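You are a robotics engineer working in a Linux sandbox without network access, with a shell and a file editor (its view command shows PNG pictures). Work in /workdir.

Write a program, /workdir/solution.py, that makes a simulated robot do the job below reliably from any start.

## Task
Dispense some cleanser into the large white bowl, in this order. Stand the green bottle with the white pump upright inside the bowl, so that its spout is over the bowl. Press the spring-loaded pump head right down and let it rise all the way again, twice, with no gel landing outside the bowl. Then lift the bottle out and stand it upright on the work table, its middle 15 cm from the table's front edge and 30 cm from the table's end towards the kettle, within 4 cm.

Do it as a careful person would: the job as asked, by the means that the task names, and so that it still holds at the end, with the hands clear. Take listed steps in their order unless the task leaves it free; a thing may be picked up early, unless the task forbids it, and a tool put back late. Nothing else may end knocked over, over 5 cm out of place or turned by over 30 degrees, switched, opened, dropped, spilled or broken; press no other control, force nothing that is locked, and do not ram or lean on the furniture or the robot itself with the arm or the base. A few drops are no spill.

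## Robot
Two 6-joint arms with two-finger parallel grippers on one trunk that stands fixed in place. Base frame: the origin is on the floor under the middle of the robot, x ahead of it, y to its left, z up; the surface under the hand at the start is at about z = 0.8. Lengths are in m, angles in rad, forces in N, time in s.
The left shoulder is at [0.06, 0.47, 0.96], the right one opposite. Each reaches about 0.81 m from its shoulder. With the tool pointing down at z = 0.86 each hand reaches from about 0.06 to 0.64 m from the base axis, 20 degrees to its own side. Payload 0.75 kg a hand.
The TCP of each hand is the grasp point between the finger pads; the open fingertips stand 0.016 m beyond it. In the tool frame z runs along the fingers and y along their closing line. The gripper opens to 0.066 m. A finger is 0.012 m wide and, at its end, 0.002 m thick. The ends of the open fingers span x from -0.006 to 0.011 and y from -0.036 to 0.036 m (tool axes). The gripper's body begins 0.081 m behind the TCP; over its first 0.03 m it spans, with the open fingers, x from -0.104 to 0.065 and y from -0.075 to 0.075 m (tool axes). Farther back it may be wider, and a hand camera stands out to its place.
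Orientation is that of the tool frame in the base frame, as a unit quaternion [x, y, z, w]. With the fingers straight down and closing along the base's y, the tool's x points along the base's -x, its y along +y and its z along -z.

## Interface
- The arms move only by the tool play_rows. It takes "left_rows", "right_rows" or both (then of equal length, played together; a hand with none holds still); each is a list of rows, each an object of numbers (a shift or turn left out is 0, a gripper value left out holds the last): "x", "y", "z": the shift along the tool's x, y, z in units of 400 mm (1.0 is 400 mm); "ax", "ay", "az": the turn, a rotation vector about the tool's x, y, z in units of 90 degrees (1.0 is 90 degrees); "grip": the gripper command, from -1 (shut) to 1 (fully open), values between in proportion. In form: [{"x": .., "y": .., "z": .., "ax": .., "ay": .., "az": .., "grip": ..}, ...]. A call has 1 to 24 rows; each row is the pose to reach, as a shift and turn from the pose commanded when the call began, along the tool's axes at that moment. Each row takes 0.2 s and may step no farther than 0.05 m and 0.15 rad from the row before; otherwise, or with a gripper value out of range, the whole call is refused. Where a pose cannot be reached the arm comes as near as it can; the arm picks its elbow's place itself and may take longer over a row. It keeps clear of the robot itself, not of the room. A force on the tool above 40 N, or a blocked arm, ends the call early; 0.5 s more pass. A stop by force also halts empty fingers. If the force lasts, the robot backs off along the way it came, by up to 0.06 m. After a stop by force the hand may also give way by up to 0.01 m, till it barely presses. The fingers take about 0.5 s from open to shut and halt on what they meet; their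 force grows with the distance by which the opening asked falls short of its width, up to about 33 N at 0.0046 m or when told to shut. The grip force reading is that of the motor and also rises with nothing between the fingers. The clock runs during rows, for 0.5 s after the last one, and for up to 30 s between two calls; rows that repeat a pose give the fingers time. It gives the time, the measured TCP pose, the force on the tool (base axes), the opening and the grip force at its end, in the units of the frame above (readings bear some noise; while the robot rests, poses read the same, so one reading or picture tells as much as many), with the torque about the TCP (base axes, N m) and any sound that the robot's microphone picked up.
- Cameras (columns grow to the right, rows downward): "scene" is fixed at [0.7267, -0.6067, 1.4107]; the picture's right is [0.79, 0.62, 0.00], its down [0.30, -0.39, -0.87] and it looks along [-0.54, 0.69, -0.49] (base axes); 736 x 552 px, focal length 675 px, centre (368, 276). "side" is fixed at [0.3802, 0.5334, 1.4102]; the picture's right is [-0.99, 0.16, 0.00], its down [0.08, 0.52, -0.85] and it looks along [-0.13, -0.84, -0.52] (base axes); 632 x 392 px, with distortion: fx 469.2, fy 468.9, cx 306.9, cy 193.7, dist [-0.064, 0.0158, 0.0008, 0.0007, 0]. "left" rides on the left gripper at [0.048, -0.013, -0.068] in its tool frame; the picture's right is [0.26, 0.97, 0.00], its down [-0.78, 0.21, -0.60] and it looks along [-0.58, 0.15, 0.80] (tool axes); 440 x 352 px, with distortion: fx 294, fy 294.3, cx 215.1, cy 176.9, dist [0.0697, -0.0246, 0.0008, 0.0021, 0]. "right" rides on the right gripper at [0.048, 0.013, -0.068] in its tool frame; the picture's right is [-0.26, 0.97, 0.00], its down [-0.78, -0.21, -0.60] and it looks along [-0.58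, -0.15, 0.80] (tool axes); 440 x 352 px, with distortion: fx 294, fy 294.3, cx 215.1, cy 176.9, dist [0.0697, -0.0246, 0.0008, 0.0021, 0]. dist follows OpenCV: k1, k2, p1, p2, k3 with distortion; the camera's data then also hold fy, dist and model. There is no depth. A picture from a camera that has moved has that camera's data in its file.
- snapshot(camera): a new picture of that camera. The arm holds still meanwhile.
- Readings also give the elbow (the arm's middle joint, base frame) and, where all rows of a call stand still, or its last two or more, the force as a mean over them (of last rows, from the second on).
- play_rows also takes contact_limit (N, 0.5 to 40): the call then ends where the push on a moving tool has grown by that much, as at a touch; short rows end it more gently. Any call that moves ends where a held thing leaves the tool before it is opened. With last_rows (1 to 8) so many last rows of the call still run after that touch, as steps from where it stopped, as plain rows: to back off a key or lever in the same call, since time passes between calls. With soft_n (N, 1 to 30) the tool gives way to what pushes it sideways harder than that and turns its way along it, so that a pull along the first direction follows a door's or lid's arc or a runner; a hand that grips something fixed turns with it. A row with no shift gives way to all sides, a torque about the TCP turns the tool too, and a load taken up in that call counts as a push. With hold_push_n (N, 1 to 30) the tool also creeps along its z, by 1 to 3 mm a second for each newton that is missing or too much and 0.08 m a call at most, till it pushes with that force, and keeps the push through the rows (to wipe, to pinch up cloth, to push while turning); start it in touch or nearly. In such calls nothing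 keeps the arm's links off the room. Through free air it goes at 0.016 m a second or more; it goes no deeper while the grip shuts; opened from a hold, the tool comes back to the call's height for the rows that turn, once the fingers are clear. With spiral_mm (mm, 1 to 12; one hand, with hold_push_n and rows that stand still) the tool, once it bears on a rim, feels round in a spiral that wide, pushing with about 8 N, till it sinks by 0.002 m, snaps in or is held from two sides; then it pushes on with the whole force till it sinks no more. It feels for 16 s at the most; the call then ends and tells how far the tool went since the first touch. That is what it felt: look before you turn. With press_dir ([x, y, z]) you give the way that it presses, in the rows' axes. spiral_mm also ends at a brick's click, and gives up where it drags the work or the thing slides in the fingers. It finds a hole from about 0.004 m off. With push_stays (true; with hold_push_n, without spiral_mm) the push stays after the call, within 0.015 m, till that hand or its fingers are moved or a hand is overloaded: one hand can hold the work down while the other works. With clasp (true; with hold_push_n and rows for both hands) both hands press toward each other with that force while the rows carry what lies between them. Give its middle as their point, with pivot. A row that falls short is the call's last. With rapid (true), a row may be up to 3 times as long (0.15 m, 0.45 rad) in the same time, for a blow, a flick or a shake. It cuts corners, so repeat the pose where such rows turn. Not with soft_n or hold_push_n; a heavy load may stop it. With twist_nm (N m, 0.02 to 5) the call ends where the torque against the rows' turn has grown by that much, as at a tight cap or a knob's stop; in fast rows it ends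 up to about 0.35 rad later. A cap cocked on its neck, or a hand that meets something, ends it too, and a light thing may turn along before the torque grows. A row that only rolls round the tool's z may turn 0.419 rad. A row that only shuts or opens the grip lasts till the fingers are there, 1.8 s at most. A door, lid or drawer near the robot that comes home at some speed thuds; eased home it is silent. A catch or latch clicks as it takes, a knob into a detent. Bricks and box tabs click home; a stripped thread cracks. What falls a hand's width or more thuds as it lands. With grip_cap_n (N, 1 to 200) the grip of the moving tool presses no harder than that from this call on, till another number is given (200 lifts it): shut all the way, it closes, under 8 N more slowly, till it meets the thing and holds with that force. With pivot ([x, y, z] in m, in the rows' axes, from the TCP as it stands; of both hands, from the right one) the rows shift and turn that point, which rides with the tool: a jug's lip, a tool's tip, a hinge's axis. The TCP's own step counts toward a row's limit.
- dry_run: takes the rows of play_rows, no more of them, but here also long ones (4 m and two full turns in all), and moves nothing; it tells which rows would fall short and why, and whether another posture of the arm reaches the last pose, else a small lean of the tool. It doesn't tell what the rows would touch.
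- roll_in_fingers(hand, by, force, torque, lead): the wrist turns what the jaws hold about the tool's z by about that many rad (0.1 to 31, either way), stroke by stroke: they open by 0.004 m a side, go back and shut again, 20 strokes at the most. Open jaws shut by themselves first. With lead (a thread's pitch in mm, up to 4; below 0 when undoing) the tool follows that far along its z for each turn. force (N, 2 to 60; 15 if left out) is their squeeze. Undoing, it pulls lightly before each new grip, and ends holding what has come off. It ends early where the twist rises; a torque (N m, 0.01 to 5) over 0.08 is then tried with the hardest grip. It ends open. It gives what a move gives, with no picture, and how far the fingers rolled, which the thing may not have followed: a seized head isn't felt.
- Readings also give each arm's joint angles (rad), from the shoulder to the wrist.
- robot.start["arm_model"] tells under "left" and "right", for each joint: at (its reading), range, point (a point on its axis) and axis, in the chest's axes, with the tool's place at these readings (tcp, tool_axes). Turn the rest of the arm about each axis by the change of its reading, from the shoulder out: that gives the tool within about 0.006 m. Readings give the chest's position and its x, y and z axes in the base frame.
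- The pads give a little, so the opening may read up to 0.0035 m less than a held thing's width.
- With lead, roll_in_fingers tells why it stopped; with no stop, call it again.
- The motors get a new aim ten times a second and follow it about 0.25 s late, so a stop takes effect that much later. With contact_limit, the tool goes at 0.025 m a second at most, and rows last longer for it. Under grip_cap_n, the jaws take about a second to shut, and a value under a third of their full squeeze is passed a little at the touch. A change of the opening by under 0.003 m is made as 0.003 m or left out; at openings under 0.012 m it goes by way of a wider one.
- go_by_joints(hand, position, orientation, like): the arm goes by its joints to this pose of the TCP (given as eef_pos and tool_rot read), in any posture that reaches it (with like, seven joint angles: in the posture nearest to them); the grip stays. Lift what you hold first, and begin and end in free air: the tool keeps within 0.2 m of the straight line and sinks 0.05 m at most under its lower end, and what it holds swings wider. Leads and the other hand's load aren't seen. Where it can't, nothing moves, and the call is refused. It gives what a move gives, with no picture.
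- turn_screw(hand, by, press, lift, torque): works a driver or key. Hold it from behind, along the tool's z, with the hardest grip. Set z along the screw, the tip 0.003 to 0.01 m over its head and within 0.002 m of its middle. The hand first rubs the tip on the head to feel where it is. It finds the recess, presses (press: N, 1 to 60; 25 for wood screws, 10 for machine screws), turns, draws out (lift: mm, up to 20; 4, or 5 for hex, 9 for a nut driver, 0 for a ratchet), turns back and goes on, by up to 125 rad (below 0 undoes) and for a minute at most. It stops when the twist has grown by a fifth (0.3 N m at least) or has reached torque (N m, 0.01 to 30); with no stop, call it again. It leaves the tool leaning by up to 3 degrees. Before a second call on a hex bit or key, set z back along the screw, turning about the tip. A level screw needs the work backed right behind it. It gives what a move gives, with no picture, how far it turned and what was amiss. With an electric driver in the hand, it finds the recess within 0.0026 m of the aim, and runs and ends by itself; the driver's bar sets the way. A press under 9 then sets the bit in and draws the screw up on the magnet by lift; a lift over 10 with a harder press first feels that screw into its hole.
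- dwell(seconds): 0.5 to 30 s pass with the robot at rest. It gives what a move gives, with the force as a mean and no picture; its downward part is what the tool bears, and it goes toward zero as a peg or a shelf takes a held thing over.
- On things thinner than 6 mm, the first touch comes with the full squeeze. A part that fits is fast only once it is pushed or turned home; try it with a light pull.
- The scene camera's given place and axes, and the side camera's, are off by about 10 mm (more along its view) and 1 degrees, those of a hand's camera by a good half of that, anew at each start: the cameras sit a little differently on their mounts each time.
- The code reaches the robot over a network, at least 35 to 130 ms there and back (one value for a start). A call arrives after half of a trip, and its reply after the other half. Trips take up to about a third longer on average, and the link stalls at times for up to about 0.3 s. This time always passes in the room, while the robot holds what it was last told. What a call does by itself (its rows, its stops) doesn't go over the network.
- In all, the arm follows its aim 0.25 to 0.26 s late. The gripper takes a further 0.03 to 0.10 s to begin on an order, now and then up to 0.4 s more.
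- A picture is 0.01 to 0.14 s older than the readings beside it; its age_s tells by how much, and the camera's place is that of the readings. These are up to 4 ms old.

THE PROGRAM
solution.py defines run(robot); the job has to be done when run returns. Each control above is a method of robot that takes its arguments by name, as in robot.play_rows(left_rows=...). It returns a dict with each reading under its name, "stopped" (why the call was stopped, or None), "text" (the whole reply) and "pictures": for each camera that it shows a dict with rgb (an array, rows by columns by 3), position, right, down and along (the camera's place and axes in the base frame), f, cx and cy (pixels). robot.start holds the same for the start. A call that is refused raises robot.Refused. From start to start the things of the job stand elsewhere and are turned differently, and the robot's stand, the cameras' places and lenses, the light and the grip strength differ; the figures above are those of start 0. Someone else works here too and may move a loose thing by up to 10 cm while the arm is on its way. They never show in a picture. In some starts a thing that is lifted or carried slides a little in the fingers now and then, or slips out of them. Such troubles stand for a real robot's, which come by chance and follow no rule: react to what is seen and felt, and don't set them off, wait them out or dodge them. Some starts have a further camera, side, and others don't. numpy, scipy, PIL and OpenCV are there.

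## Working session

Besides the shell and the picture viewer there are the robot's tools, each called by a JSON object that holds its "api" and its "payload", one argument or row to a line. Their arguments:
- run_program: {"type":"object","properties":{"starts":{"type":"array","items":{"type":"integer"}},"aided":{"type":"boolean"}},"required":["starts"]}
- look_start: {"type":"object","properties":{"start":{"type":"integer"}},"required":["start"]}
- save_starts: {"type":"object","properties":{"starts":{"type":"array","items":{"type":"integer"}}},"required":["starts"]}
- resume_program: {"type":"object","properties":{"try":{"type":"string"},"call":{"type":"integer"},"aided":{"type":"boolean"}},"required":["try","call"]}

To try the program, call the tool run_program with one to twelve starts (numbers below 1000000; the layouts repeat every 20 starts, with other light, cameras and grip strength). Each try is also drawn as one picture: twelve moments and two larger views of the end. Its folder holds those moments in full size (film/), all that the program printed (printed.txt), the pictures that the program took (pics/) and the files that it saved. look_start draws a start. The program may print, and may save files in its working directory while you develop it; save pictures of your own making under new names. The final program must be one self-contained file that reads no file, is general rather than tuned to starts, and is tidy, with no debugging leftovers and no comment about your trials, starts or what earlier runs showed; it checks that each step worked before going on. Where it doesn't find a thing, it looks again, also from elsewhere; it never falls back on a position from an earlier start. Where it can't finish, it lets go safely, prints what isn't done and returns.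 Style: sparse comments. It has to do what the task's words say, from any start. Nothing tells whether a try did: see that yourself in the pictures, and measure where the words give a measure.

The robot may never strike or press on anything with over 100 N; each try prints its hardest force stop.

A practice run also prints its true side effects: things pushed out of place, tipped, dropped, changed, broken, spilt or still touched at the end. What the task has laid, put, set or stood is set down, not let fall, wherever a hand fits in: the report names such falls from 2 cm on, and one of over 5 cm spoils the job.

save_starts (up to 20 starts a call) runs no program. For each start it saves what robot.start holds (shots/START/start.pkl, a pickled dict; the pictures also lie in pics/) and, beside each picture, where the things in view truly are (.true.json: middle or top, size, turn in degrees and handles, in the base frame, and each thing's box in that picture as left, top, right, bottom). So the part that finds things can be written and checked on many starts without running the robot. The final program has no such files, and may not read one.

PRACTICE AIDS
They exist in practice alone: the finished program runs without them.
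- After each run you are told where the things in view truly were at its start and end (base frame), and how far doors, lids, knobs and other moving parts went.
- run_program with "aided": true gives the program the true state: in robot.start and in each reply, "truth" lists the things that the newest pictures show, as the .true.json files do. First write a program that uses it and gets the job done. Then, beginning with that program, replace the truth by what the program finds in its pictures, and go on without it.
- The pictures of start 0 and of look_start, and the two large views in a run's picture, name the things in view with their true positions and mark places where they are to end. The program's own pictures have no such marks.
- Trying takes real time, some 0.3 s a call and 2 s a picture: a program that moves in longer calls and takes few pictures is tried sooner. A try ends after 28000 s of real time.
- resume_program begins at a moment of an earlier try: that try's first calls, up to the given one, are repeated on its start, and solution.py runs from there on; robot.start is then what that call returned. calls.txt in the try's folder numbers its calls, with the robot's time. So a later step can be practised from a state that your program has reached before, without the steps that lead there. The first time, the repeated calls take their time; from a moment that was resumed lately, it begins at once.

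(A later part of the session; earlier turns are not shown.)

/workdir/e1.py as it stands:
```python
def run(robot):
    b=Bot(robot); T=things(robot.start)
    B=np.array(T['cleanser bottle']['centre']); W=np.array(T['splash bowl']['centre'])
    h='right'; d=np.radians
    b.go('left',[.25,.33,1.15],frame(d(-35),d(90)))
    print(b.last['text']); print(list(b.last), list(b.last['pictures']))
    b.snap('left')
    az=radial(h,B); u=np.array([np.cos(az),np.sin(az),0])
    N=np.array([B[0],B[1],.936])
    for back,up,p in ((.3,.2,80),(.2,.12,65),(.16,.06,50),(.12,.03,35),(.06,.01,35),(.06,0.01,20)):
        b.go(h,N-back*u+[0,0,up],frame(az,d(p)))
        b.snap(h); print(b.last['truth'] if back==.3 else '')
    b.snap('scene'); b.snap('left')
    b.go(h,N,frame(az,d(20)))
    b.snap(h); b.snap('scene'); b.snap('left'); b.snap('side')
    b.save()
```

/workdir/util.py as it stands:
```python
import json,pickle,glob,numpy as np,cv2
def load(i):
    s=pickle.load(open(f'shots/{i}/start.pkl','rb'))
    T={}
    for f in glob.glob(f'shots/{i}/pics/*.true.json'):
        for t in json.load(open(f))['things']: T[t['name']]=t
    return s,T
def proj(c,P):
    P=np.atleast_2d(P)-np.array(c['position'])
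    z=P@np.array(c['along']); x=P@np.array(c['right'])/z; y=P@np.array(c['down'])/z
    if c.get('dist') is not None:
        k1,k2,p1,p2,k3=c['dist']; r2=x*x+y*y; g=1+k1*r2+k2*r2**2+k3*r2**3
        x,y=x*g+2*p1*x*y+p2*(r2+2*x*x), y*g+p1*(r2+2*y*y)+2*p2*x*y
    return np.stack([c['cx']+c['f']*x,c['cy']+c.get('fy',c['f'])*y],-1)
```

{"api": "run_program", "payload": {
  "starts": [0],
  "aided": true
}}

```text
start 0: the program ran to its end; ended at 19 s after 29 calls; force stops 0; side effects: none; picture: runs/003_start0/film.png
truly, at the start (base frame, m): cleanser bottle middle [0.46, 0.009, 0.871], turned 15.0 degrees; splash bowl middle [0.388, -0.221, 0.833], turned -65.0 degrees; cleanser pump middle [0.468, 0.011, 0.975], slid to -0.0 (shut 0.0, open 0.013); work table top [0.608, -0.269, 0.8], turned 180.0 degrees; timer dial middle [0.555, -0.165, 0.837], turned to 0.0 degrees (shut 0.0, open 180.0); wind-up timer middle [0.555, -0.165, 0.814], turned -90.0 degrees
truly, at the end (base frame, m): cleanser bottle middle [0.46, 0.009, 0.871], turned 15.0 degrees; splash bowl middle [0.388, -0.221, 0.833], turned -65.0 degrees; cleanser pump middle [0.468, 0.011, 0.975], slid to -0.0 (shut 0.0, open 0.013); work table top [0.608, -0.269, 0.8], turned 180.0 degrees; timer dial middle [0.555, -0.165, 0.837], turned to 0.0 degrees (shut 0.0, open 180.0); wind-up timer middle [0.555, -0.165, 0.814], turned -90.0 degrees; work table brush drawer middle [0.425, 0.13, 0.689], slid to 0.0 (shut 0.0, open 0.328); measuring jug middle [0.61, 0.24, 0.872], turned -80.0 degrees; bottle cap middle [0.75, -0.11, 0.932], turned -90.0 degrees; dosing cup middle [0.745, 0.12, 0.835], turned 180.0 degrees; tea splash bottle middle [0.75, -0.11, 0.867], turned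 -90.0 degrees; face sponge middle [0.785, 0.015, 0.812]; mask practice form middle [0.625, -0.325, 0.838], turned 180.0 degrees; folded paper tissue middle [0.752, 0.285, 0.8], its own corners [[0.794, 0.381, 0.8], [0.794, 0.381, 0.801], [0.801, 0.191, 0.801], [0.801, 0.191, 0.8]], 53% lying open
truly, parts that move: cleanser pump slides from 0 (shut) to 13 (open) mm: -0 at the start, -0 to -0 on the way, -0 at the end; timer dial turns from 0 (shut) to 180 (open) degrees: 0 at the start, 0 to 0 on the way, 0 at the end; work table brush drawer slides from 0 (shut) to 328 (open) mm: 0 at the start, 0 to 0 on the way, 0 at the end
17  1.1353] err [-0.0084 -0.4308 -0.7   ] [-0.1  0.1  0.4] F [7.0, 11.0, 8.4] op 0.0661 0.0 None
[{'name': 'cleanser bottle', 'centre': [0.46, 0.009, 0.871], 'size': [0.072, 0.072, 0.142], 'yaw': 15.0, 'tilt': 0, 'foot_top_z': [0.8, 0.942]}, {'name': 'splash bowl', 'centre': [0.388, -0.221, 0.833], 'size': [0.17, 0.166, 0.066], 'yaw': -65.0, 'tilt': 0, 'foot_top_z': [0.8, 0.866]}, {'name': 'cleanser pump', 'centre': [0.468, 0.011, 0.975], 'handles': [[0.46, 0.009, 0.985]], 'moves': 'slides', 'axis': [0.0, 0.0, -1.0], 'now': -0.0, 'shut_open': [0.0, 0.013]}, {'name': 'work table', 'top': [0.608, -0.269, 0.8], 'size': [0.74, 1.298], 'yaw': 180.0}, {'name': 'timer dial', 'centre': [0.555, -0.165, 0.837], 'handles': [[0.555, -0.165, 0.842]], 'moves': 'turns', 'axis': [0.0, 0.0, -1.0], 'pivot': [0.555, -0.165, 0.829], 'now': 0.0, 'shut_open': [0.0, 180.0]}, {'name': 'wind-up timer', 'centre': [0.555, -0.165, 0.814], 'size': [0.078, 0.078, 0.028], 'yaw': -90.0, 'tilt': 0, 'foot_top_z': [0.8, 0.828]}]
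   7.3 right p [ 0.3297 -0.148   1.069 ] err [-2.1056 -3.4872 13.    ] [ 0.9 -1.  -0.2] F [1.2, -0.4, 5.5] op 0.0661 0.0 None
   8.2 right p [ 0.3327 -0.1438  1.0558] err [ 0.8944  0.7128 -0.2   ] [ 0.5 -0.5 -0. ] F [0.3, 0.3, 6.1] op 0.0661 0.1 None

   9.3 right p [ 0.3565 -0.1134  0.995 ] err [-0.9445  0.4103 -1.    ] [-0.5  0.8  0.1] F [-0.3, 0.6, 5.5] op 0.0661 0.0 None
  10.1 right p [ 0.3574 -0.1127  0.9927] err [-0.0445  1.1103 -3.3   ] [ 0.1 -0.   0.2] F [2.9, 2.1, 6.8] op 0.0661 0.1 None

  11.5 right p [ 0.3832 -0.0829  0.9707] err [0.1167 0.2077 4.7   ] [ 0.1 -0.1 -0.1] F [-0.5, 2.1, 6.1] op 0.0661 0.1 None
  12.3 right p [ 0.3835 -0.0825  0.965 ] err [ 0.4167  0.6077 -1.    ] [ 0.2 -0.3  0. ] F [0.5, 2.1, 6.0] op 0.0661 0.0 None

  13.5 right p [ 0.419  -0.0411  0.9421] err [-2.5417 -4.0462 -3.9   ] [-0.6  0.2  0. ] F [-8.0, -10.1, 1.0] op 0.0661 0.1 None
  14.3 right p [ 0.4219 -0.0375  0.9449] err [ 0.3583 -0.4462 -1.1   ] [ 0.   0.2 -0.2] F [-9.1, -9.1, 2.8] op 0.0661 0.0 None

  15.8 right p [ 0.4252 -0.0342  0.9511] err [3.6583 2.8538 5.1   ] [ 0.3 -0.3 -0. ] F [2.2, 1.2, 6.4] op 0.0661 0.1 None
  16.6 right p [ 0.4224 -0.0362  0.9459] err [ 0.8583  0.8538 -0.1   ] [ 0.1 -0.  -0.1] F [2.6, 0.8, 6.9] op 0.0661 0.2 None

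  18.0 right p [0.4561 0.0059 0.9312] err [-3.9 -3.1 -4.8] [-0.2  0.3  0.1] F [-8.3, -11.4, 3.0] op 0.0661 0.1 None
  18.8 right p [0.46   0.0109 0.9354] err [ 0.   1.9 -0.6] [-0.3  0.2  0. ] F [-10.0, -11.3, 2.6] op 0.0661 0.0 None
```

```bash
cd /workdir; ls runs/003_start0; cat > t_log.py <<'E'
from util import *
import sys
L=pickle.load(open(sys.argv[1]+'/log.pkl','rb'))
ims=[];big=[]
for e in L[1:]:
    if 'pictures' in e['own']:
        for k,c in e['pictures'].items():
            im=c['rgb'][:,:,::-1].copy()
            cv2.putText(im,f"{k} {e['clock']} {e['tag']}",(5,15),0,.5,(0,0,255),1)
            (ims if k in('left','right') else big).append(im if k in('left','right') else cv2.resize(im,(736,552)))
def mont(ims,cols,f):
    if not ims: return
    while len(ims)%cols: ims.append(np.zeros_like(ims[0]))
    cv2.imwrite(f,np.vstack([np.hstack(ims[j:j+cols]) for j in range(0,len(ims),cols)]))
mont(ims,4,'v/hand.jpg'); mont(big,3,'v/big.jpg')
E
python3 t_log.py runs/003_start0
```

```text
calls.txt
film
film.png
log.pkl
pics
printed.txt
solution.py
```

View /workdir/v/hand.jpg

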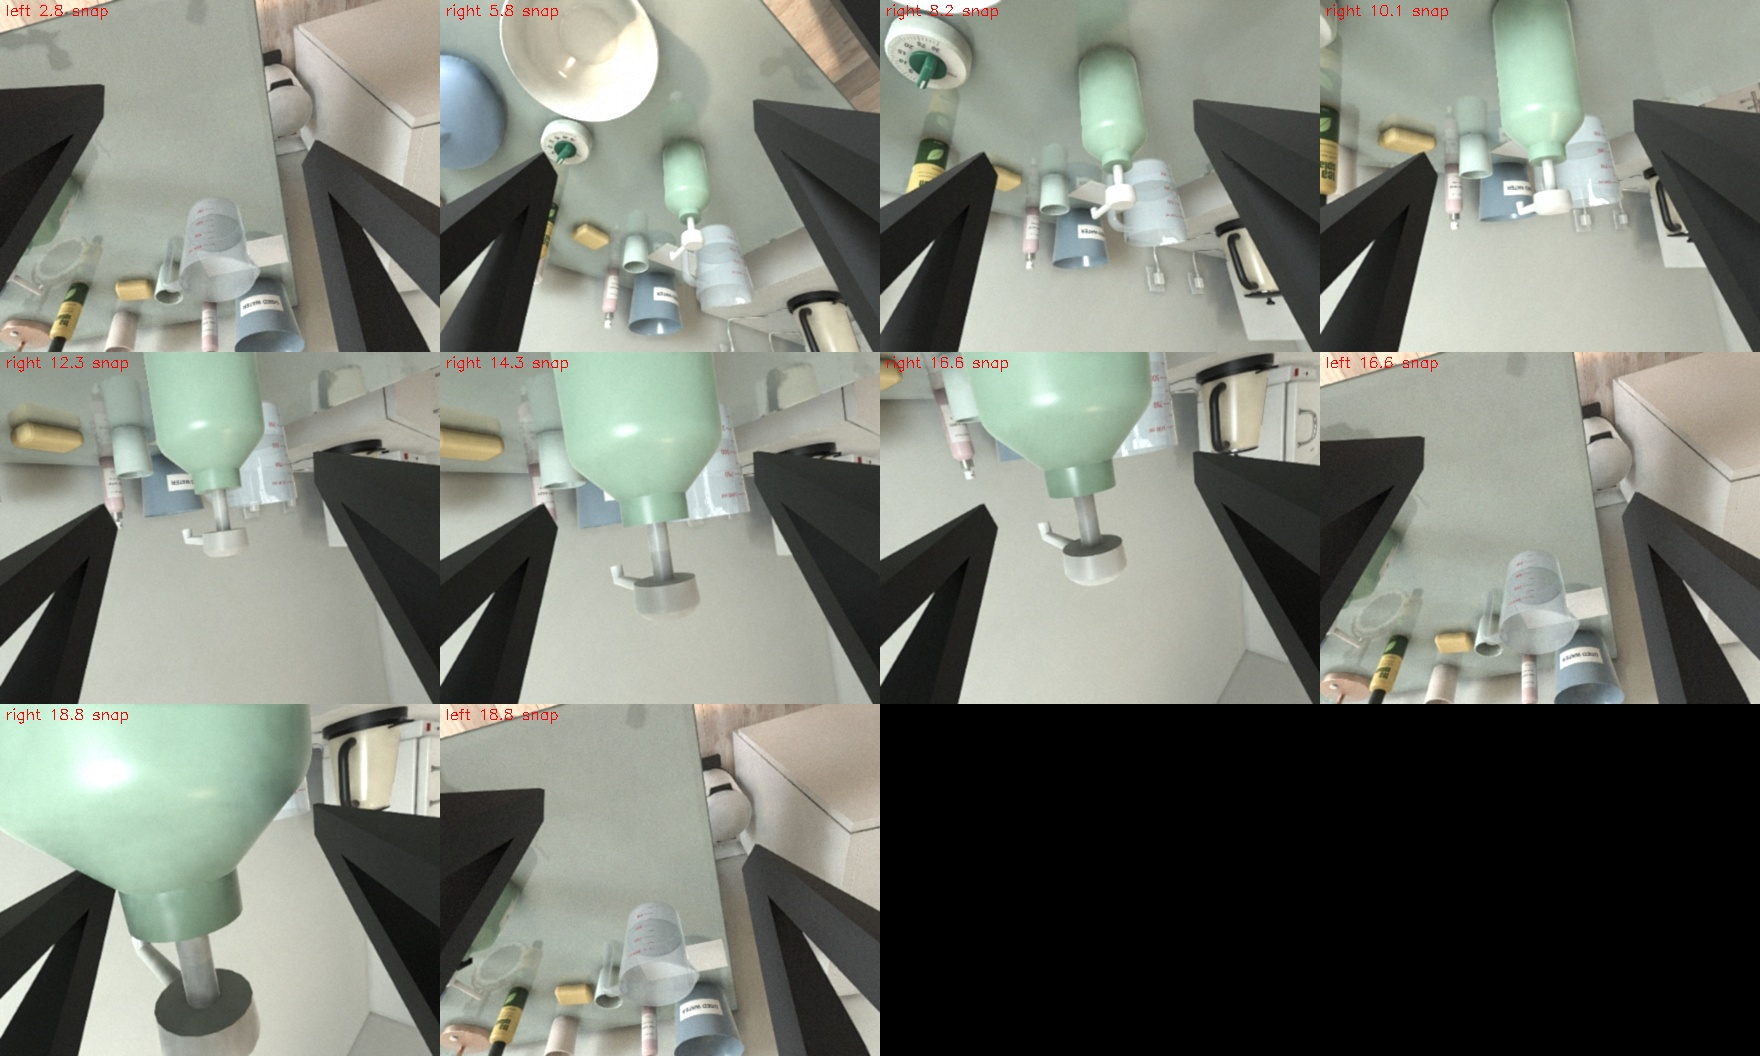

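View /workdir/v/big.jpg

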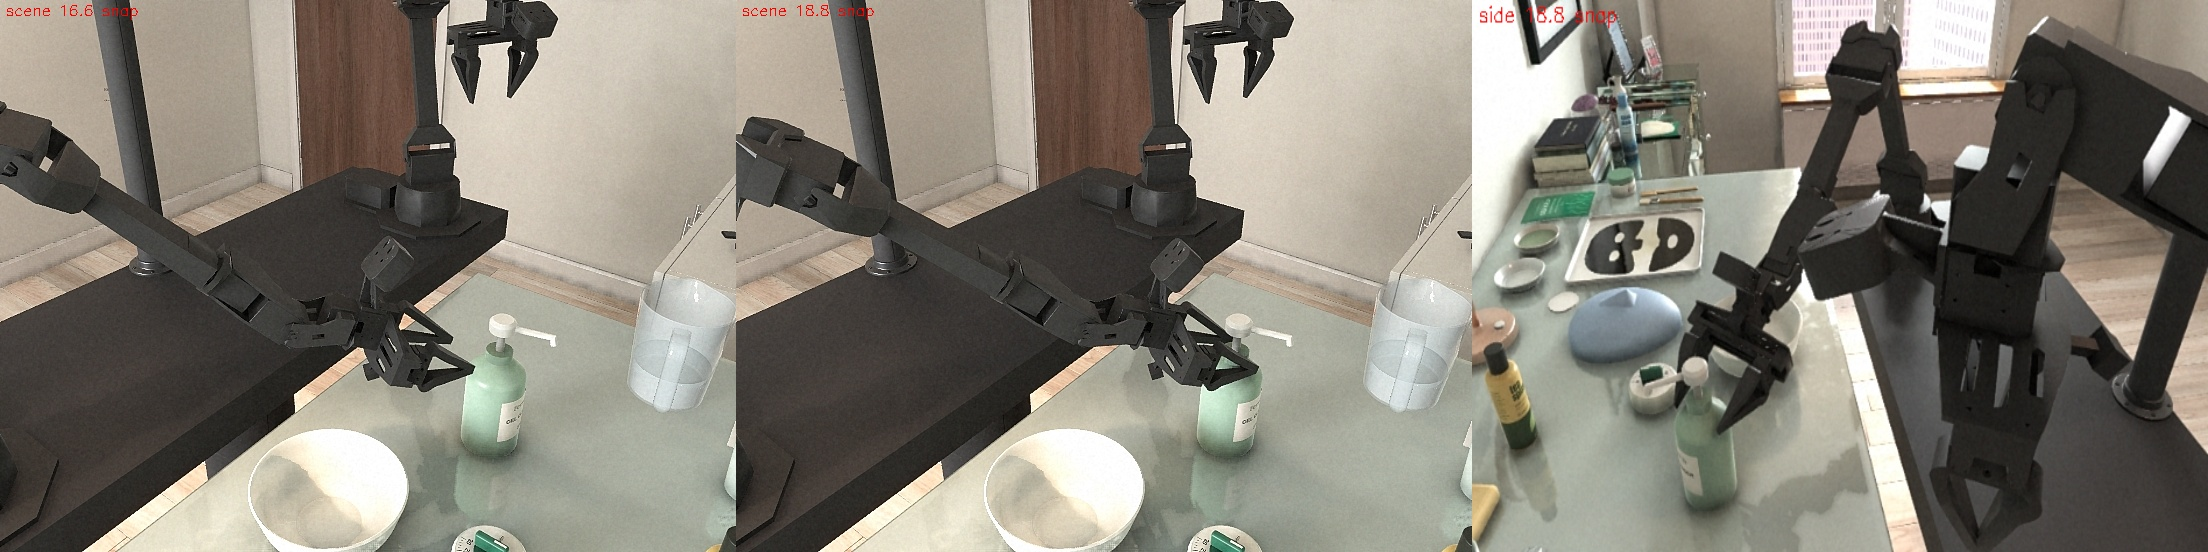

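```bash
cd /workdir; cat > t_z.py <<'E'
from util import *
L=pickle.load(open('runs/003_start0/log.pkl','rb'))
P=[e['pictures']['right'] for e in L[1:] if 'pictures' in e['own'] and 'right' in e['pictures']]
a=cv2.resize(P[4]['rgb'][:,:,::-1],None,fx=2.5,fy=2.5,interpolation=cv2.INTER_CUBIC)
b=cv2.resize(P[0]['rgb'][:,:,::-1],None,fx=2.5,fy=2.5,interpolation=cv2.INTER_CUBIC)
cv2.imwrite('v/z.jpg',np.hstack([a,b]))
E
python3 t_z.py
```

```text
(no output)
```

View /workdir/v/z.jpg

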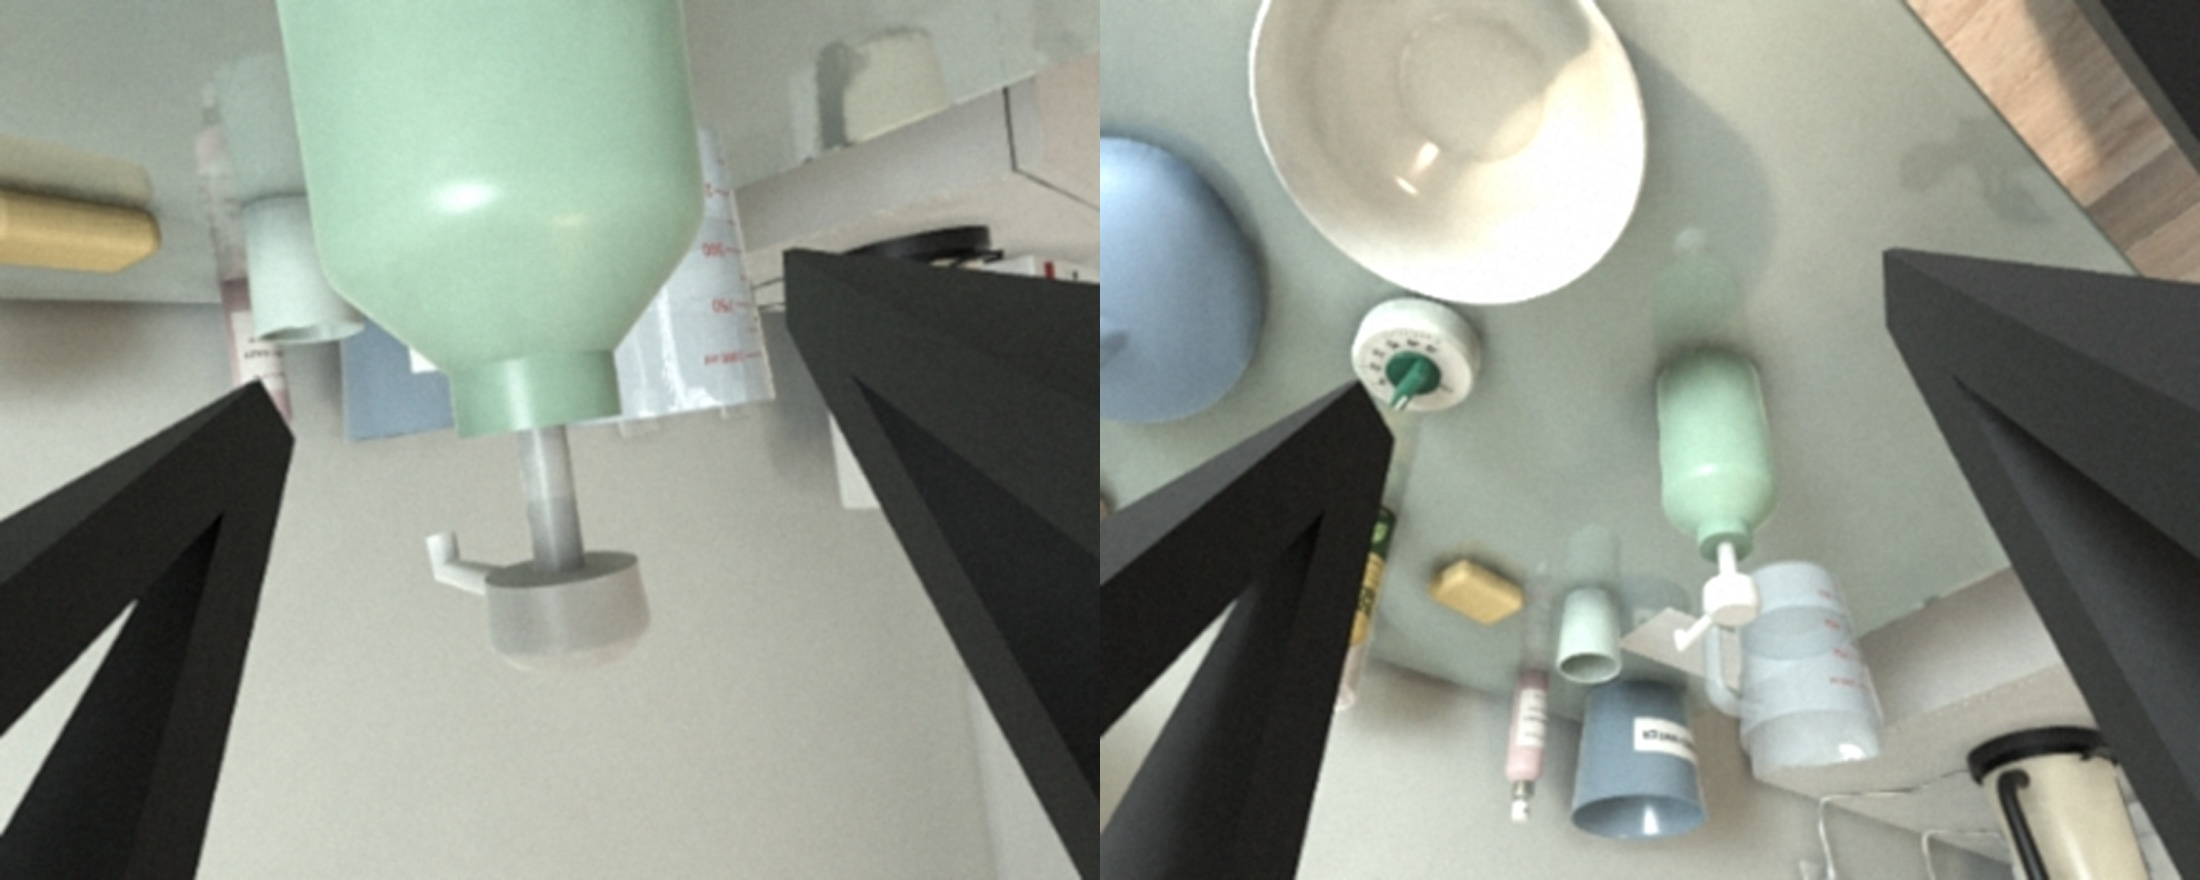

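```bash
cd /workdir; cat > t_fing.py <<'E'
from util import *
from scipy.spatial.transform import Rotation as Rot
np.set_printoptions(precision=4,suppress=True,linewidth=160)
# corners of finger silhouettes -> rays in tool frame
def und(c,uv):
    K=np.array([[c['f'],0,c['cx']],[0,c['fy'],c['cy']],[0,0,1]])
    return cv2.undistortPoints(np.array(uv,float).reshape(-1,1,2),K,np.array(c['dist'])).reshape(-1,2)
tiles=[]
for cam in('right','left'):
    acc=[]
    for i in range(20):
        s,T=load(i); c=s['pictures'][cam]
        R=Rot.from_quat(s[cam+'_tool_rot']).as_matrix(); p=np.array(s[cam+'_eef_pos'])
        if i<3: print(cam,R.T@(c['position']-p),R.T@c['right'],R.T@c['down'],R.T@c['along'],s[cam+'_opening'])
        g=c['rgb'].astype(float).mean(2); acc.append(g<85)
    m=np.mean(acc,0)
    tiles.append(cv2.resize((m*255).astype(np.uint8),None,fx=2,fy=2))
s,T=load(0); c=s['pictures']['right']
im=cv2.resize((255*(c['rgb'][:,:,::-1]/255.)**.5).astype(np.uint8),None,fx=2,fy=2)
cv2.imwrite('v/z.jpg',np.hstack([cv2.cvtColor(tiles[0],cv2.COLOR_GRAY2BGR),im]))
E
python3 t_fing.py
```

```text
right [ 0.047   0.0124 -0.0685] [-0.2578  0.9662  0.0017] [-0.7754 -0.2059 -0.5971] [-0.5765 -0.1553  0.8022] 0.0661
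right [ 0.0479  0.0137 -0.0691] [-0.2564  0.9666 -0.001 ] [-0.7755 -0.2065 -0.5967] [-0.5769 -0.1521  0.8025] 0.066
right [ 0.0466  0.0126 -0.069 ] [-0.2553  0.9668  0.0001] [-0.776  -0.2049 -0.5965] [-0.5767 -0.1524  0.8026] 0.066
left [ 0.0481 -0.0127 -0.0673] [0.2557 0.9667 0.001 ] [-0.7757  0.2058 -0.5967] [-0.577   0.1518  0.8024] 0.0661
left [ 0.0469 -0.013  -0.0674] [ 0.2572  0.9664 -0.002 ] [-0.7755  0.2053 -0.5969] [-0.5766  0.1551  0.8023] 0.066
left [ 0.0478 -0.013  -0.0675] [ 0.2573  0.9663 -0.0015] [-0.7765  0.2059 -0.5954] [-0.5751  0.1542  0.8033] 0.066
```

View /workdir/v/z.jpg

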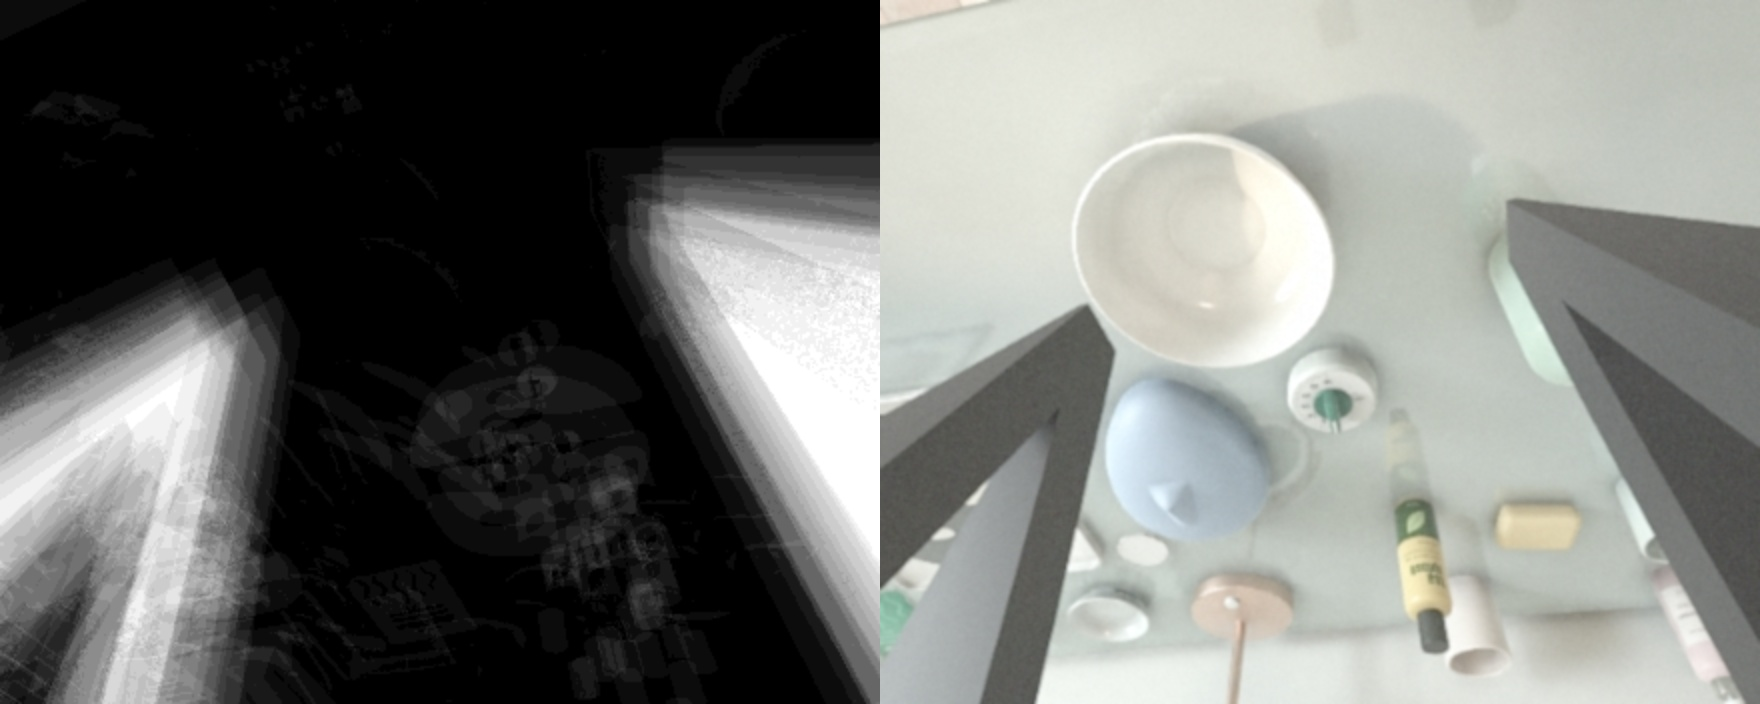

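```bash
cd /workdir; cat > t_fing2.py <<'E'
from util import *
from scipy.spatial.transform import Rotation as Rot
from scipy.optimize import least_squares
from scipy.ndimage import map_coordinates, gaussian_filter
np.set_printoptions(precision=4,suppress=True,linewidth=160)
def model(g,half=.033):
    w,zt,a1,b1,a2,b2,y0,t=g
    P=[];Q=[]
    for sg in(-1,1):
        A=np.array([w,sg*(half+y0+t),zt]);B=np.array([-w,sg*(half+y0),zt]); A0=np.array([w,sg*(half+y0),zt])
        for p,q,n,o in((A+.002*np.array([a1,sg*b1,-1]),A+.03*np.array([a1,sg*b1,-1]),20,np.array([1,sg*.3,0])),(B+.002*np.array([-a2,sg*b2,-1]),B+.04*np.array([-a2,sg*b2,-1]),20,np.array([-1,0,0])),(A0*.85+B*.15,A0*.15+B*.85,12,np.array([0,0,1]))):
            s=np.linspace(0,1,n)[:,None]; X=p+s*(q-p); P.append(X); Q.append(np.stack([X+1e-3*(q-p)/np.linalg.norm(q-p),X+1e-3*o]))
    return np.vstack(P),np.concatenate(Q,1)
data=[]
for cam in('right','left'):
    for i in range(20):
        s,T=load(i); c=s['pictures'][cam]
        R=Rot.from_quat(s[cam+'_tool_rot']).as_matrix(); p=np.array(s[cam+'_eef_pos'])
        sg=1 if cam=='right' else -1
        c2=dict(c,position=np.array([.0477,.013*sg,-.068]),right=np.array([-.2564*sg,.9666,0]),down=np.array([-.7757,-.2057*sg,-.5967]),along=np.array([-.5767,-.153*sg,.8025]))
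        data.append((c2,np.log(gaussian_filter(c['rgb'].astype(float).mean(2),.7)+30),s[cam+'_opening']/2))
def px(c,P,e): return proj(c,Rot.from_rotvec(e[3:]).apply(P-c['position']-e[:3])+c['position'])
def geo(c,g,e,h):
    P,Q=model(g,h); u=px(c,P,e); t=px(c,Q[0],e)-u; o=px(c,Q[1],e)-u
    n=t[:,::-1]*[1,-1]; n/=np.linalg.norm(n,axis=1)[:,None]; n*=np.sign((n*o).sum(1))[:,None]
    return u,n
g=np.array([.006,.016,.3,.3,.3,0,0,.002]); E=np.zeros((40,6))
for k,(c,im,h) in enumerate(data):
    gy,gx=np.gradient(gaussian_filter(im,2)); best=-1
    u0,n=geo(c,g,np.zeros(6),h); P,_=model(g,h)
    for a in np.arange(-.009,.0091,.001):
      for b in np.arange(-.009,.0091,.001):
        for d in np.arange(-.012,.0121,.003):
            e=a*c['right']+b*c['down']+d*c['along']; u=np.clip(proj(c,P-e).round().astype(int),0,[439,351])
            sc=np.minimum(gx[u[:,1],u[:,0]]*n[:,0]+gy[u[:,1],u[:,0]]*n[:,1],.1).sum()
            if sc>best: best=sc;E[k,:3]=e
for it,reach in enumerate((12,8,5,3,3)):
    obs=[]
    for k,(c,im,h) in enumerate(data):
        u,n=geo(c,g,E[k],h); s=np.arange(-reach,reach+.01,.25)
        X=u[:,None]+n[:,None]*s[None,:,None]; pr=map_coordinates(np.exp(im),[X[...,1],X[...,0]],order=3,mode='nearest'); d=np.gradient(pr,axis=1)
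        j=d.argmax(1); ok=(d.max(1)>1.5)&(u>5).all(1)&(u<[435,347]).all(1)
        obs.append((u+n*s[j][:,None],n,ok))
    def res(x):
        g=x[:8];E=x[8:].reshape(40,6); r=[]
        for k,(c,im,h) in enumerate(data):
            t,n,ok=obs[k]; r.append(((px(c,model(g,h)[0],E[k])-t)*n).sum(1)*ok); r.append(E[k]/[.004,.004,.004,.01,.01,.01]*.5)
        return np.concatenate(r)
    N=len(res(np.r_[g,E.ravel()]))//40
    sp=np.zeros((N*40,248),bool); sp[:,:8]=1
    for k in range(40): sp[k*N:(k+1)*N,8+6*k:14+6*k]=1
    f=least_squares(res,np.r_[g,E.ravel()],loss='soft_l1',f_scale=.5,jac_sparsity=sp,x_scale='jac',max_nfev=30,tr_options=dict(atol=1e-12,btol=1e-12))
    g=f.x[:8];E=f.x[8:].reshape(40,6); print(g,np.median(abs(f.fun)),f.fun.std())
print(E.mean(0),E.std(0)); print(E[:20:2])
pickle.dump((g,E),open('fing.pkl','wb'))
E
time python3 t_fing2.py
```

```text
[0.0058 0.0307 0.1898 0.4255 0.3664 0.1061 0.0058 0.0005] 0.15463194067660502 2.619742528683792
[0.0051 0.0201 0.2095 0.4095 0.3482 0.0948 0.0014 0.0024] 0.09034369513167144 0.3947539514465588
[0.0051 0.0194 0.2124 0.4035 0.3441 0.0914 0.0012 0.0024] 0.06912686132828227 0.37302524449122365
[0.0051 0.0194 0.2116 0.4061 0.3447 0.0917 0.0012 0.0024] 0.020443065455662282 0.2306831171681974
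[0.0051 0.0193 0.2119 0.4053 0.3441 0.0915 0.0012 0.0024] 0.012780445999612786 0.23246188075931742
[-0.0015 -0.0011 -0.0002  0.0015  0.0012 -0.0019] [0.0046 0.0032 0.0058 0.0068 0.0059 0.006 ]
[[-0.0014  0.0019  0.0028  0.0032  0.0021  0.    ]
 [-0.0065  0.004   0.006  -0.0046  0.0063 -0.0048]
 [ 0.0008 -0.0032 -0.0123  0.0009 -0.0042  0.0056]
 [-0.0059  0.0035  0.0073 -0.0027  0.0029 -0.0031]
 [ 0.0069  0.0039 -0.0076  0.002  -0.0026 -0.0129]
 [-0.0089  0.0046 -0.0023  0.0169  0.0011  0.0049]
 [ 0.0065 -0.0034 -0.0108 -0.0073 -0.0025  0.0001]
 [-0.0039 -0.002   0.0012  0.002   0.0122  0.0003]
 [ 0.0065 -0.0035 -0.0026  0.0102 -0.0008 -0.0123]
 [-0.0008 -0.0046  0.0019 -0.0134  0.0038 -0.0085]]
real	0m17.599s
user	0m17.462s
sys	0m0.264s
```

```bash
cd /workdir; cat > vis0.py <<'E'
import cv2
import numpy as np
from scipy.spatial.transform import Rotation

GREEN, WHITE, ANY, DARK = range(4)

def turn(vector):
    return cv2.Rodrigues(np.asarray(vector, float))[0]

def unit(v):
    return v / (np.linalg.norm(v, axis=-1, keepdims=True) + 1e-12)

class View:
    def __init__(self, pic):
        self.pos = np.array(pic["position"], float)
        axes = np.stack([pic["right"], pic["down"], pic["along"]], 1)
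        self.rot = Rotation.from_matrix(axes).as_matrix()
        self.f = np.array([pic["f"], pic.get("fy") or pic["f"]])
        self.centre = np.array([pic["cx"], pic["cy"]]) - 0.5
        self.dist = np.zeros(5) if pic.get("dist") is None else np.array(pic["dist"])
        self.rgb = np.asarray(pic["rgb"])
        rgb = cv2.GaussianBlur(self.rgb.astype(np.float32), (0, 0), 0.6)
        r, g, b = np.moveaxis(rgb, 2, 0)
        light = (r + g + b) / 3
        self.maps = np.dstack([light / 255, (g - 0.7 * r - 0.3 * b) / (light + 40)])
        self.size = np.array(light.shape[::-1])

    def pixels(self, points):
        z = np.maximum(points[..., 2], 1e-3)
        x, y = np.clip(points[..., 0] / z, -1.5, 1.5), np.clip(points[..., 1] / z, -1.5, 1.5)
        k1, k2, p1, p2, k3 = self.dist
        r2 = x * x + y * y
        gain = 1 + r2 * (k1 + r2 * (k2 + r2 * k3))
        u = x * gain + 2 * p1 * x * y + p2 * (r2 + 2 * x * x)
        v = y * gain + 2 * p2 * x * y + p1 * (r2 + 2 * y * y)
        return np.stack([u, v], -1) * self.f + self.centre

    def inside(self, px, margin=2):
        return ((px > margin) & (px < self.size - 1 - margin)).all(-1)

    def sample(self, px):
        flat = px.reshape(-1, px.shape[-2], 2).astype(np.float32)
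        out = cv2.remap(self.maps, flat, None, cv2.INTER_LINEAR, borderMode=cv2.BORDER_REPLICATE)
        return out.reshape(*px.shape[:-1], -1)

def contrast(step, kind):
    light, green = step[..., 0] / 0.05, step[..., 1] / 0.025
    return np.select([kind == GREEN, kind == WHITE, kind == DARK],
                     [green + 0.35 * np.minimum(abs(light), 3), np.maximum(light, -0.3 * light) - 0.6 * green, -light / 2],
                     np.hypot(light, green))

def lathe_outline(profile, eye, spacing):
    """Silhouette points of a solid of revolution about z, with their tangents and outward normals."""
    r, z, kinds = profile.T
    d, bearing = np.hypot(eye[0], eye[1]), np.arctan2(eye[1], eye[0])
    along = np.diff(profile[:, :2], axis=0)
    length = np.linalg.norm(along, axis=1)
    nr, nz = along[:, 1] / length, -along[:, 0] / length
    limit = nr * r[:-1] + nz * (z[:-1] - eye[2])
    rows = []
    for i in range(len(length)):
        if abs(limit[i]) < abs(nr[i] * d) and length[i] > 0.003:
            n = int(max(2, length[i] / spacing))
            s = (np.arange(n) + 0.5) / n
            for a in np.arccos(limit[i] / (nr[i] * d)) * np.array([-1, 1]):
                rows.append(np.stack(np.broadcast_arrays(r[i] + s * along[i, 0], z[i] + s * along[i, 1], a,
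                                                         nr[i], nz[i], 0, kinds[i]), 1))
        if i and nr[i - 1] * nz[i] - nz[i - 1] * nr[i] > 0:
            a = np.linspace(-np.pi, np.pi, int(max(12, 2 * np.pi * r[i] / spacing)), endpoint=False)
            before, after = nr[i - 1] * d * np.cos(a) - limit[i - 1], nr[i] * d * np.cos(a) - limit[i]
            a = a[before * after < 0]
            rows.append(np.stack(np.broadcast_arrays(r[i], z[i], a, nr[i - 1] + nr[i], nz[i - 1] + nz[i], 1, kinds[i]), 1))
    pr, pz, a, mr, mz, ring, kind = np.vstack(rows).T
    c, s = np.cos(a + bearing), np.sin(a + bearing)
    points = np.stack([pr * c, pr * s, pz], 1)
    normals = unit(np.stack([mr * c, mr * s, mz], 1))
    tangents = np.where(ring[:, None] > 0, np.stack([-s, c, 0 * c], 1), np.stack([-mz * c, -mz * s, mr], 1))
    ray = points[:, None] + unit(eye - points)[:, None] * np.arange(0.003, 0.2, 0.004)[:, None]
    hidden = np.hypot(ray[..., 0], ray[..., 1]) < np.interp(ray[..., 2], z, r, left=0, right=0) - 0.0005
    keep = ~hidden.any(1)
    return points[keep], tangents[keep], normals[keep], kind[keep].astype(int)

def drawn(view, rot, shift, outline):
    points, tangents, normals, _ = outline
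    p = points @ rot.T + shift
    px = view.pixels(p)
    t = unit(view.pixels(p + 1e-4 * tangents @ rot.T) - px)
    n = t[:, ::-1] * [1, -1]
    out = view.pixels(p + 1e-4 * normals @ rot.T) - px
    return px, n * np.where((n * out).sum(1) < 0, -1, 1)[:, None]

def find_edges(view, px, normal, kind, reach):
    steps = np.arange(-np.ceil(reach) - 2, np.ceil(reach) + 2.1, 0.5)
    line = px[:, None] + normal[:, None] * steps[:, None]
    side = (normal[:, ::-1] * [1, -1])[:, None]
    values = sum(view.sample(line + k * side) for k in (-1, 0, 1)) / 3
    score = contrast(values[:, :-6] - values[:, 6:], kind[:, None])
    steps = steps[3:-3]
    peak = (score[:, 1:-1] >= score[:, :-2]) & (score[:, 1:-1] >= score[:, 2:])
    worth = np.sqrt(np.maximum(score[:, 1:-1], 0)) * peak * np.exp(-0.5 * (steps[1:-1] / reach) ** 2)
    j = worth.argmax(1) + 1
    i = np.arange(len(px))
    a, b, c = score[i, j - 1], score[i, j], score[i, j + 1]
    offset = steps[j] + 0.25 * np.clip((a - c) / np.minimum(a - 2 * b + c, -1e-6), -1, 1)
    weight = np.clip(b - 0.4, 0, 1) * (worth.max(1) > 0) * view.inside(px + normal * offset[:, None], 3)
    return offset, weight
E
cat > t_prof.py <<'E'
from util import *
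from vis0 import *
from scipy.optimize import least_squares
np.set_printoptions(precision=4,suppress=True,linewidth=160)
L=pickle.load(open('runs/003_start0/log.pkl','rb'))
V=[View(e['pictures']['right']) for e in L[1:] if 'pictures' in e['own'] and 'right' in e['pictures']]
def prof(g):
    r0,z0,z1,r2,z2,rn,z3,rs,z4,rh,z5,r6,z6=g
    return np.array([[0,0,0],[r0,0,0],[.036,z0,0],[.036,z1,0],[r2,z2,0],[rn,z3,0],[rn,.142,0],[rs,.14201,2],[rs,z4,2],[rh,z4+1e-5,2],[rh,z5,2],[r6,z6,2],[0,z6+1e-5,2]])
g=np.array([.032,.005,.105,.034,.112,.015,.13,.0042,.168,.0145,.181,.011,.185])
B=np.array([.46,.009,.8])
def place(v,x):
    R=turn(x[3:])@v.rot.T; return R, R@(B-v.pos)+x[:3]
X=np.zeros((len(V),6))
for k,v in enumerate(V):
    R,t=place(v,X[k]); o=lathe_outline(prof(g),-R.T@t,.003); best=-1
    dist=np.linalg.norm(t+R[:,2]*.12)
    for dz in np.arange(-.012,.0121,.004):
      for dr in np.radians([-4,-2,0,2,4]):
        for a in np.arange(-.15,.15,.012)*dist:
          for b in np.arange(-.15,.15,.012)*dist:
            x=np.array([a,b,dz,0,0,dr]); R,t=place(v,x); px,n=drawn(v,R,t,o)
            st=v.sample((px-2.5*n)[None])[0]-v.sample((px+2.5*n)[None])[0]
            sc=(np.clip(contrast(st,o[3]),-1,2)*v.inside(px)).sum()
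            if sc>best: best=sc; X[k]=x
print(X)
pickle.dump(X,open('X0.pkl','wb'))
E
time python3 t_prof.py
```

```text
[[-0.0136 -0.0027 -0.004   0.      0.      0.0698]
 [-0.0136  0.0019 -0.008   0.      0.      0.0698]
 [-0.0139  0.0046  0.      0.      0.      0.0698]
 [-0.0112  0.0037  0.      0.      0.      0.0349]
 [-0.0096  0.0044  0.      0.      0.      0.0698]
 [-0.0125  0.0042  0.      0.      0.      0.0698]
 [-0.0091  0.0053  0.      0.      0.      0.0698]]
real	0m38.724s
user	0m38.770s
sys	0m0.080s
```

```bash
cd /workdir; cat > t_prof2.py <<'E'
exec(open('t_prof.py').read().split('X=np.zeros')[0])
X=pickle.load(open('X0.pkl','rb'))
def outl(g,v,x):
    R,t=place(v,x); return lathe_outline(prof(g),-R.T@t,.002)
def moved(o,g,g2):
    # carry contour points along with the profile
    P=o[0]; r=np.hypot(P[:,0],P[:,1]); q=np.stack([r,P[:,2]],1); a=prof(g)[:,:2]; b=prof(g2)[:,:2]
    d=np.diff(a,axis=0); s=np.clip(((q[:,None]-a[:-1])*d).sum(2)/(d*d).sum(1),0,1)
    i=np.linalg.norm(a[:-1]+s[...,None]*d-q[:,None],axis=2).argmin(1); s=s[np.arange(len(q)),i][:,None]
    n=b[i]*(1-s)+b[i+1]*s
    return np.c_[P[:,:2]/r[:,None]*n[:,:1],n[:,1]]
g0=g.copy()
for it,reach in enumerate((10,8,6,5,4,3,3,2,2)):
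    obs=[]
    for v,x in zip(V,X):
        o=outl(g,v,x); px,n=drawn(v,*place(v,x),o); off,w=find_edges(v,px,n,o[3],reach); obs.append((o,px+n*off[:,None],n,w))
    def res(y):
        r=[]
        for k,(o,t,n,w) in enumerate(obs):
            x=y[13+6*k:19+6*k]; R,s=place(V[k],x)
            r.append(((V[k].pixels(moved(o,g,y[:13])@R.T+s)-t)*n).sum(1)*w); r.append(x/[.03,.03,.03,.1,.1,.1])
        r.append((y[:13]-g0)/(.003 if it>1 else 1e-5))
        return np.concatenate(r)
    f=least_squares(res,np.r_[g,X.ravel()],loss='cauchy',f_scale=reach/4,x_scale='jac',max_nfev=10)
    g=f.x[:13];X=f.x[13:].reshape(-1,6); print(g,np.median(abs(f.fun)))
print(X)
ims=[]
for v,x in zip(V,X):
    o=outl(g,v,x); px,n=drawn(v,*place(v,x),o); im=cv2.resize(v.rgb[:,:,::-1],None,fx=2,fy=2)
    for p in px: cv2.circle(im,tuple((p*2+.5).round().astype(int)),1,(0,0,255),-1)
    ims.append(im[:,220:660])
cv2.imwrite('v/z.jpg',np.hstack([ims[i] for i in(1,3,4,5,6)]))
E
time python3 t_prof2.py
```

```text
[0.032  0.005  0.105  0.034  0.112  0.0151 0.13   0.0042 0.168  0.0145 0.181  0.011  0.185 ] 0.26670572260530256
[0.032  0.005  0.105  0.034  0.112  0.0155 0.13   0.0042 0.168  0.0145 0.181  0.011  0.185 ] 0.23953708974612936
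[0.0331 0.0051 0.1063 0.0342 0.1114 0.0157 0.1302 0.0048 0.1698 0.015  0.1821 0.0122 0.1859] 0.1806043920513986
[0.0327 0.0055 0.1066 0.0345 0.1111 0.0158 0.1301 0.0049 0.1699 0.0151 0.1823 0.0122 0.186 ] 0.17275427020184592
[0.0331 0.0047 0.1065 0.0346 0.1109 0.0158 0.1301 0.0049 0.1703 0.0152 0.1827 0.0124 0.1862] 0.16623399479378992
[0.0332 0.0045 0.1065 0.0346 0.1108 0.0159 0.1301 0.0049 0.1704 0.0153 0.1828 0.0123 0.1863] 0.16569431492674566
[0.0332 0.0045 0.1066 0.0345 0.1109 0.0159 0.1301 0.0049 0.1704 0.0152 0.1828 0.0124 0.1863] 0.15885099988500467
[0.0333 0.0044 0.1065 0.0346 0.1108 0.0159 0.13   0.0049 0.1704 0.0153 0.1828 0.0123 0.1862] 0.152683481722032
[0.0333 0.0044 0.1066 0.0345 0.1109 0.0159 0.13   0.0049 0.1704 0.0153 0.1828 0.0124 0.1862] 0.15053789582420773
[[-0.0441  0.0107  0.0062  0.0155  0.0636 -0.0188]
 [-0.0174  0.005   0.0018  0.0154  0.0185  0.0472]
 [-0.0091  0.0038  0.0001  0.0082 -0.0159  0.0638]
 [-0.0148  0.0007 -0.0015 -0.0072  0.0074  0.0647]
 [-0.0075  0.007   0.0009  0.0262 -0.017   0.066 ]
 [-0.0083  0.0065  0.0011  0.021  -0.0309  0.0671]
 [-0.0071  0.0063 -0.0004  0.0227 -0.0209  0.073 ]]
real	0m15.260s
user	0m22.856s
sys	0m0.128s
```

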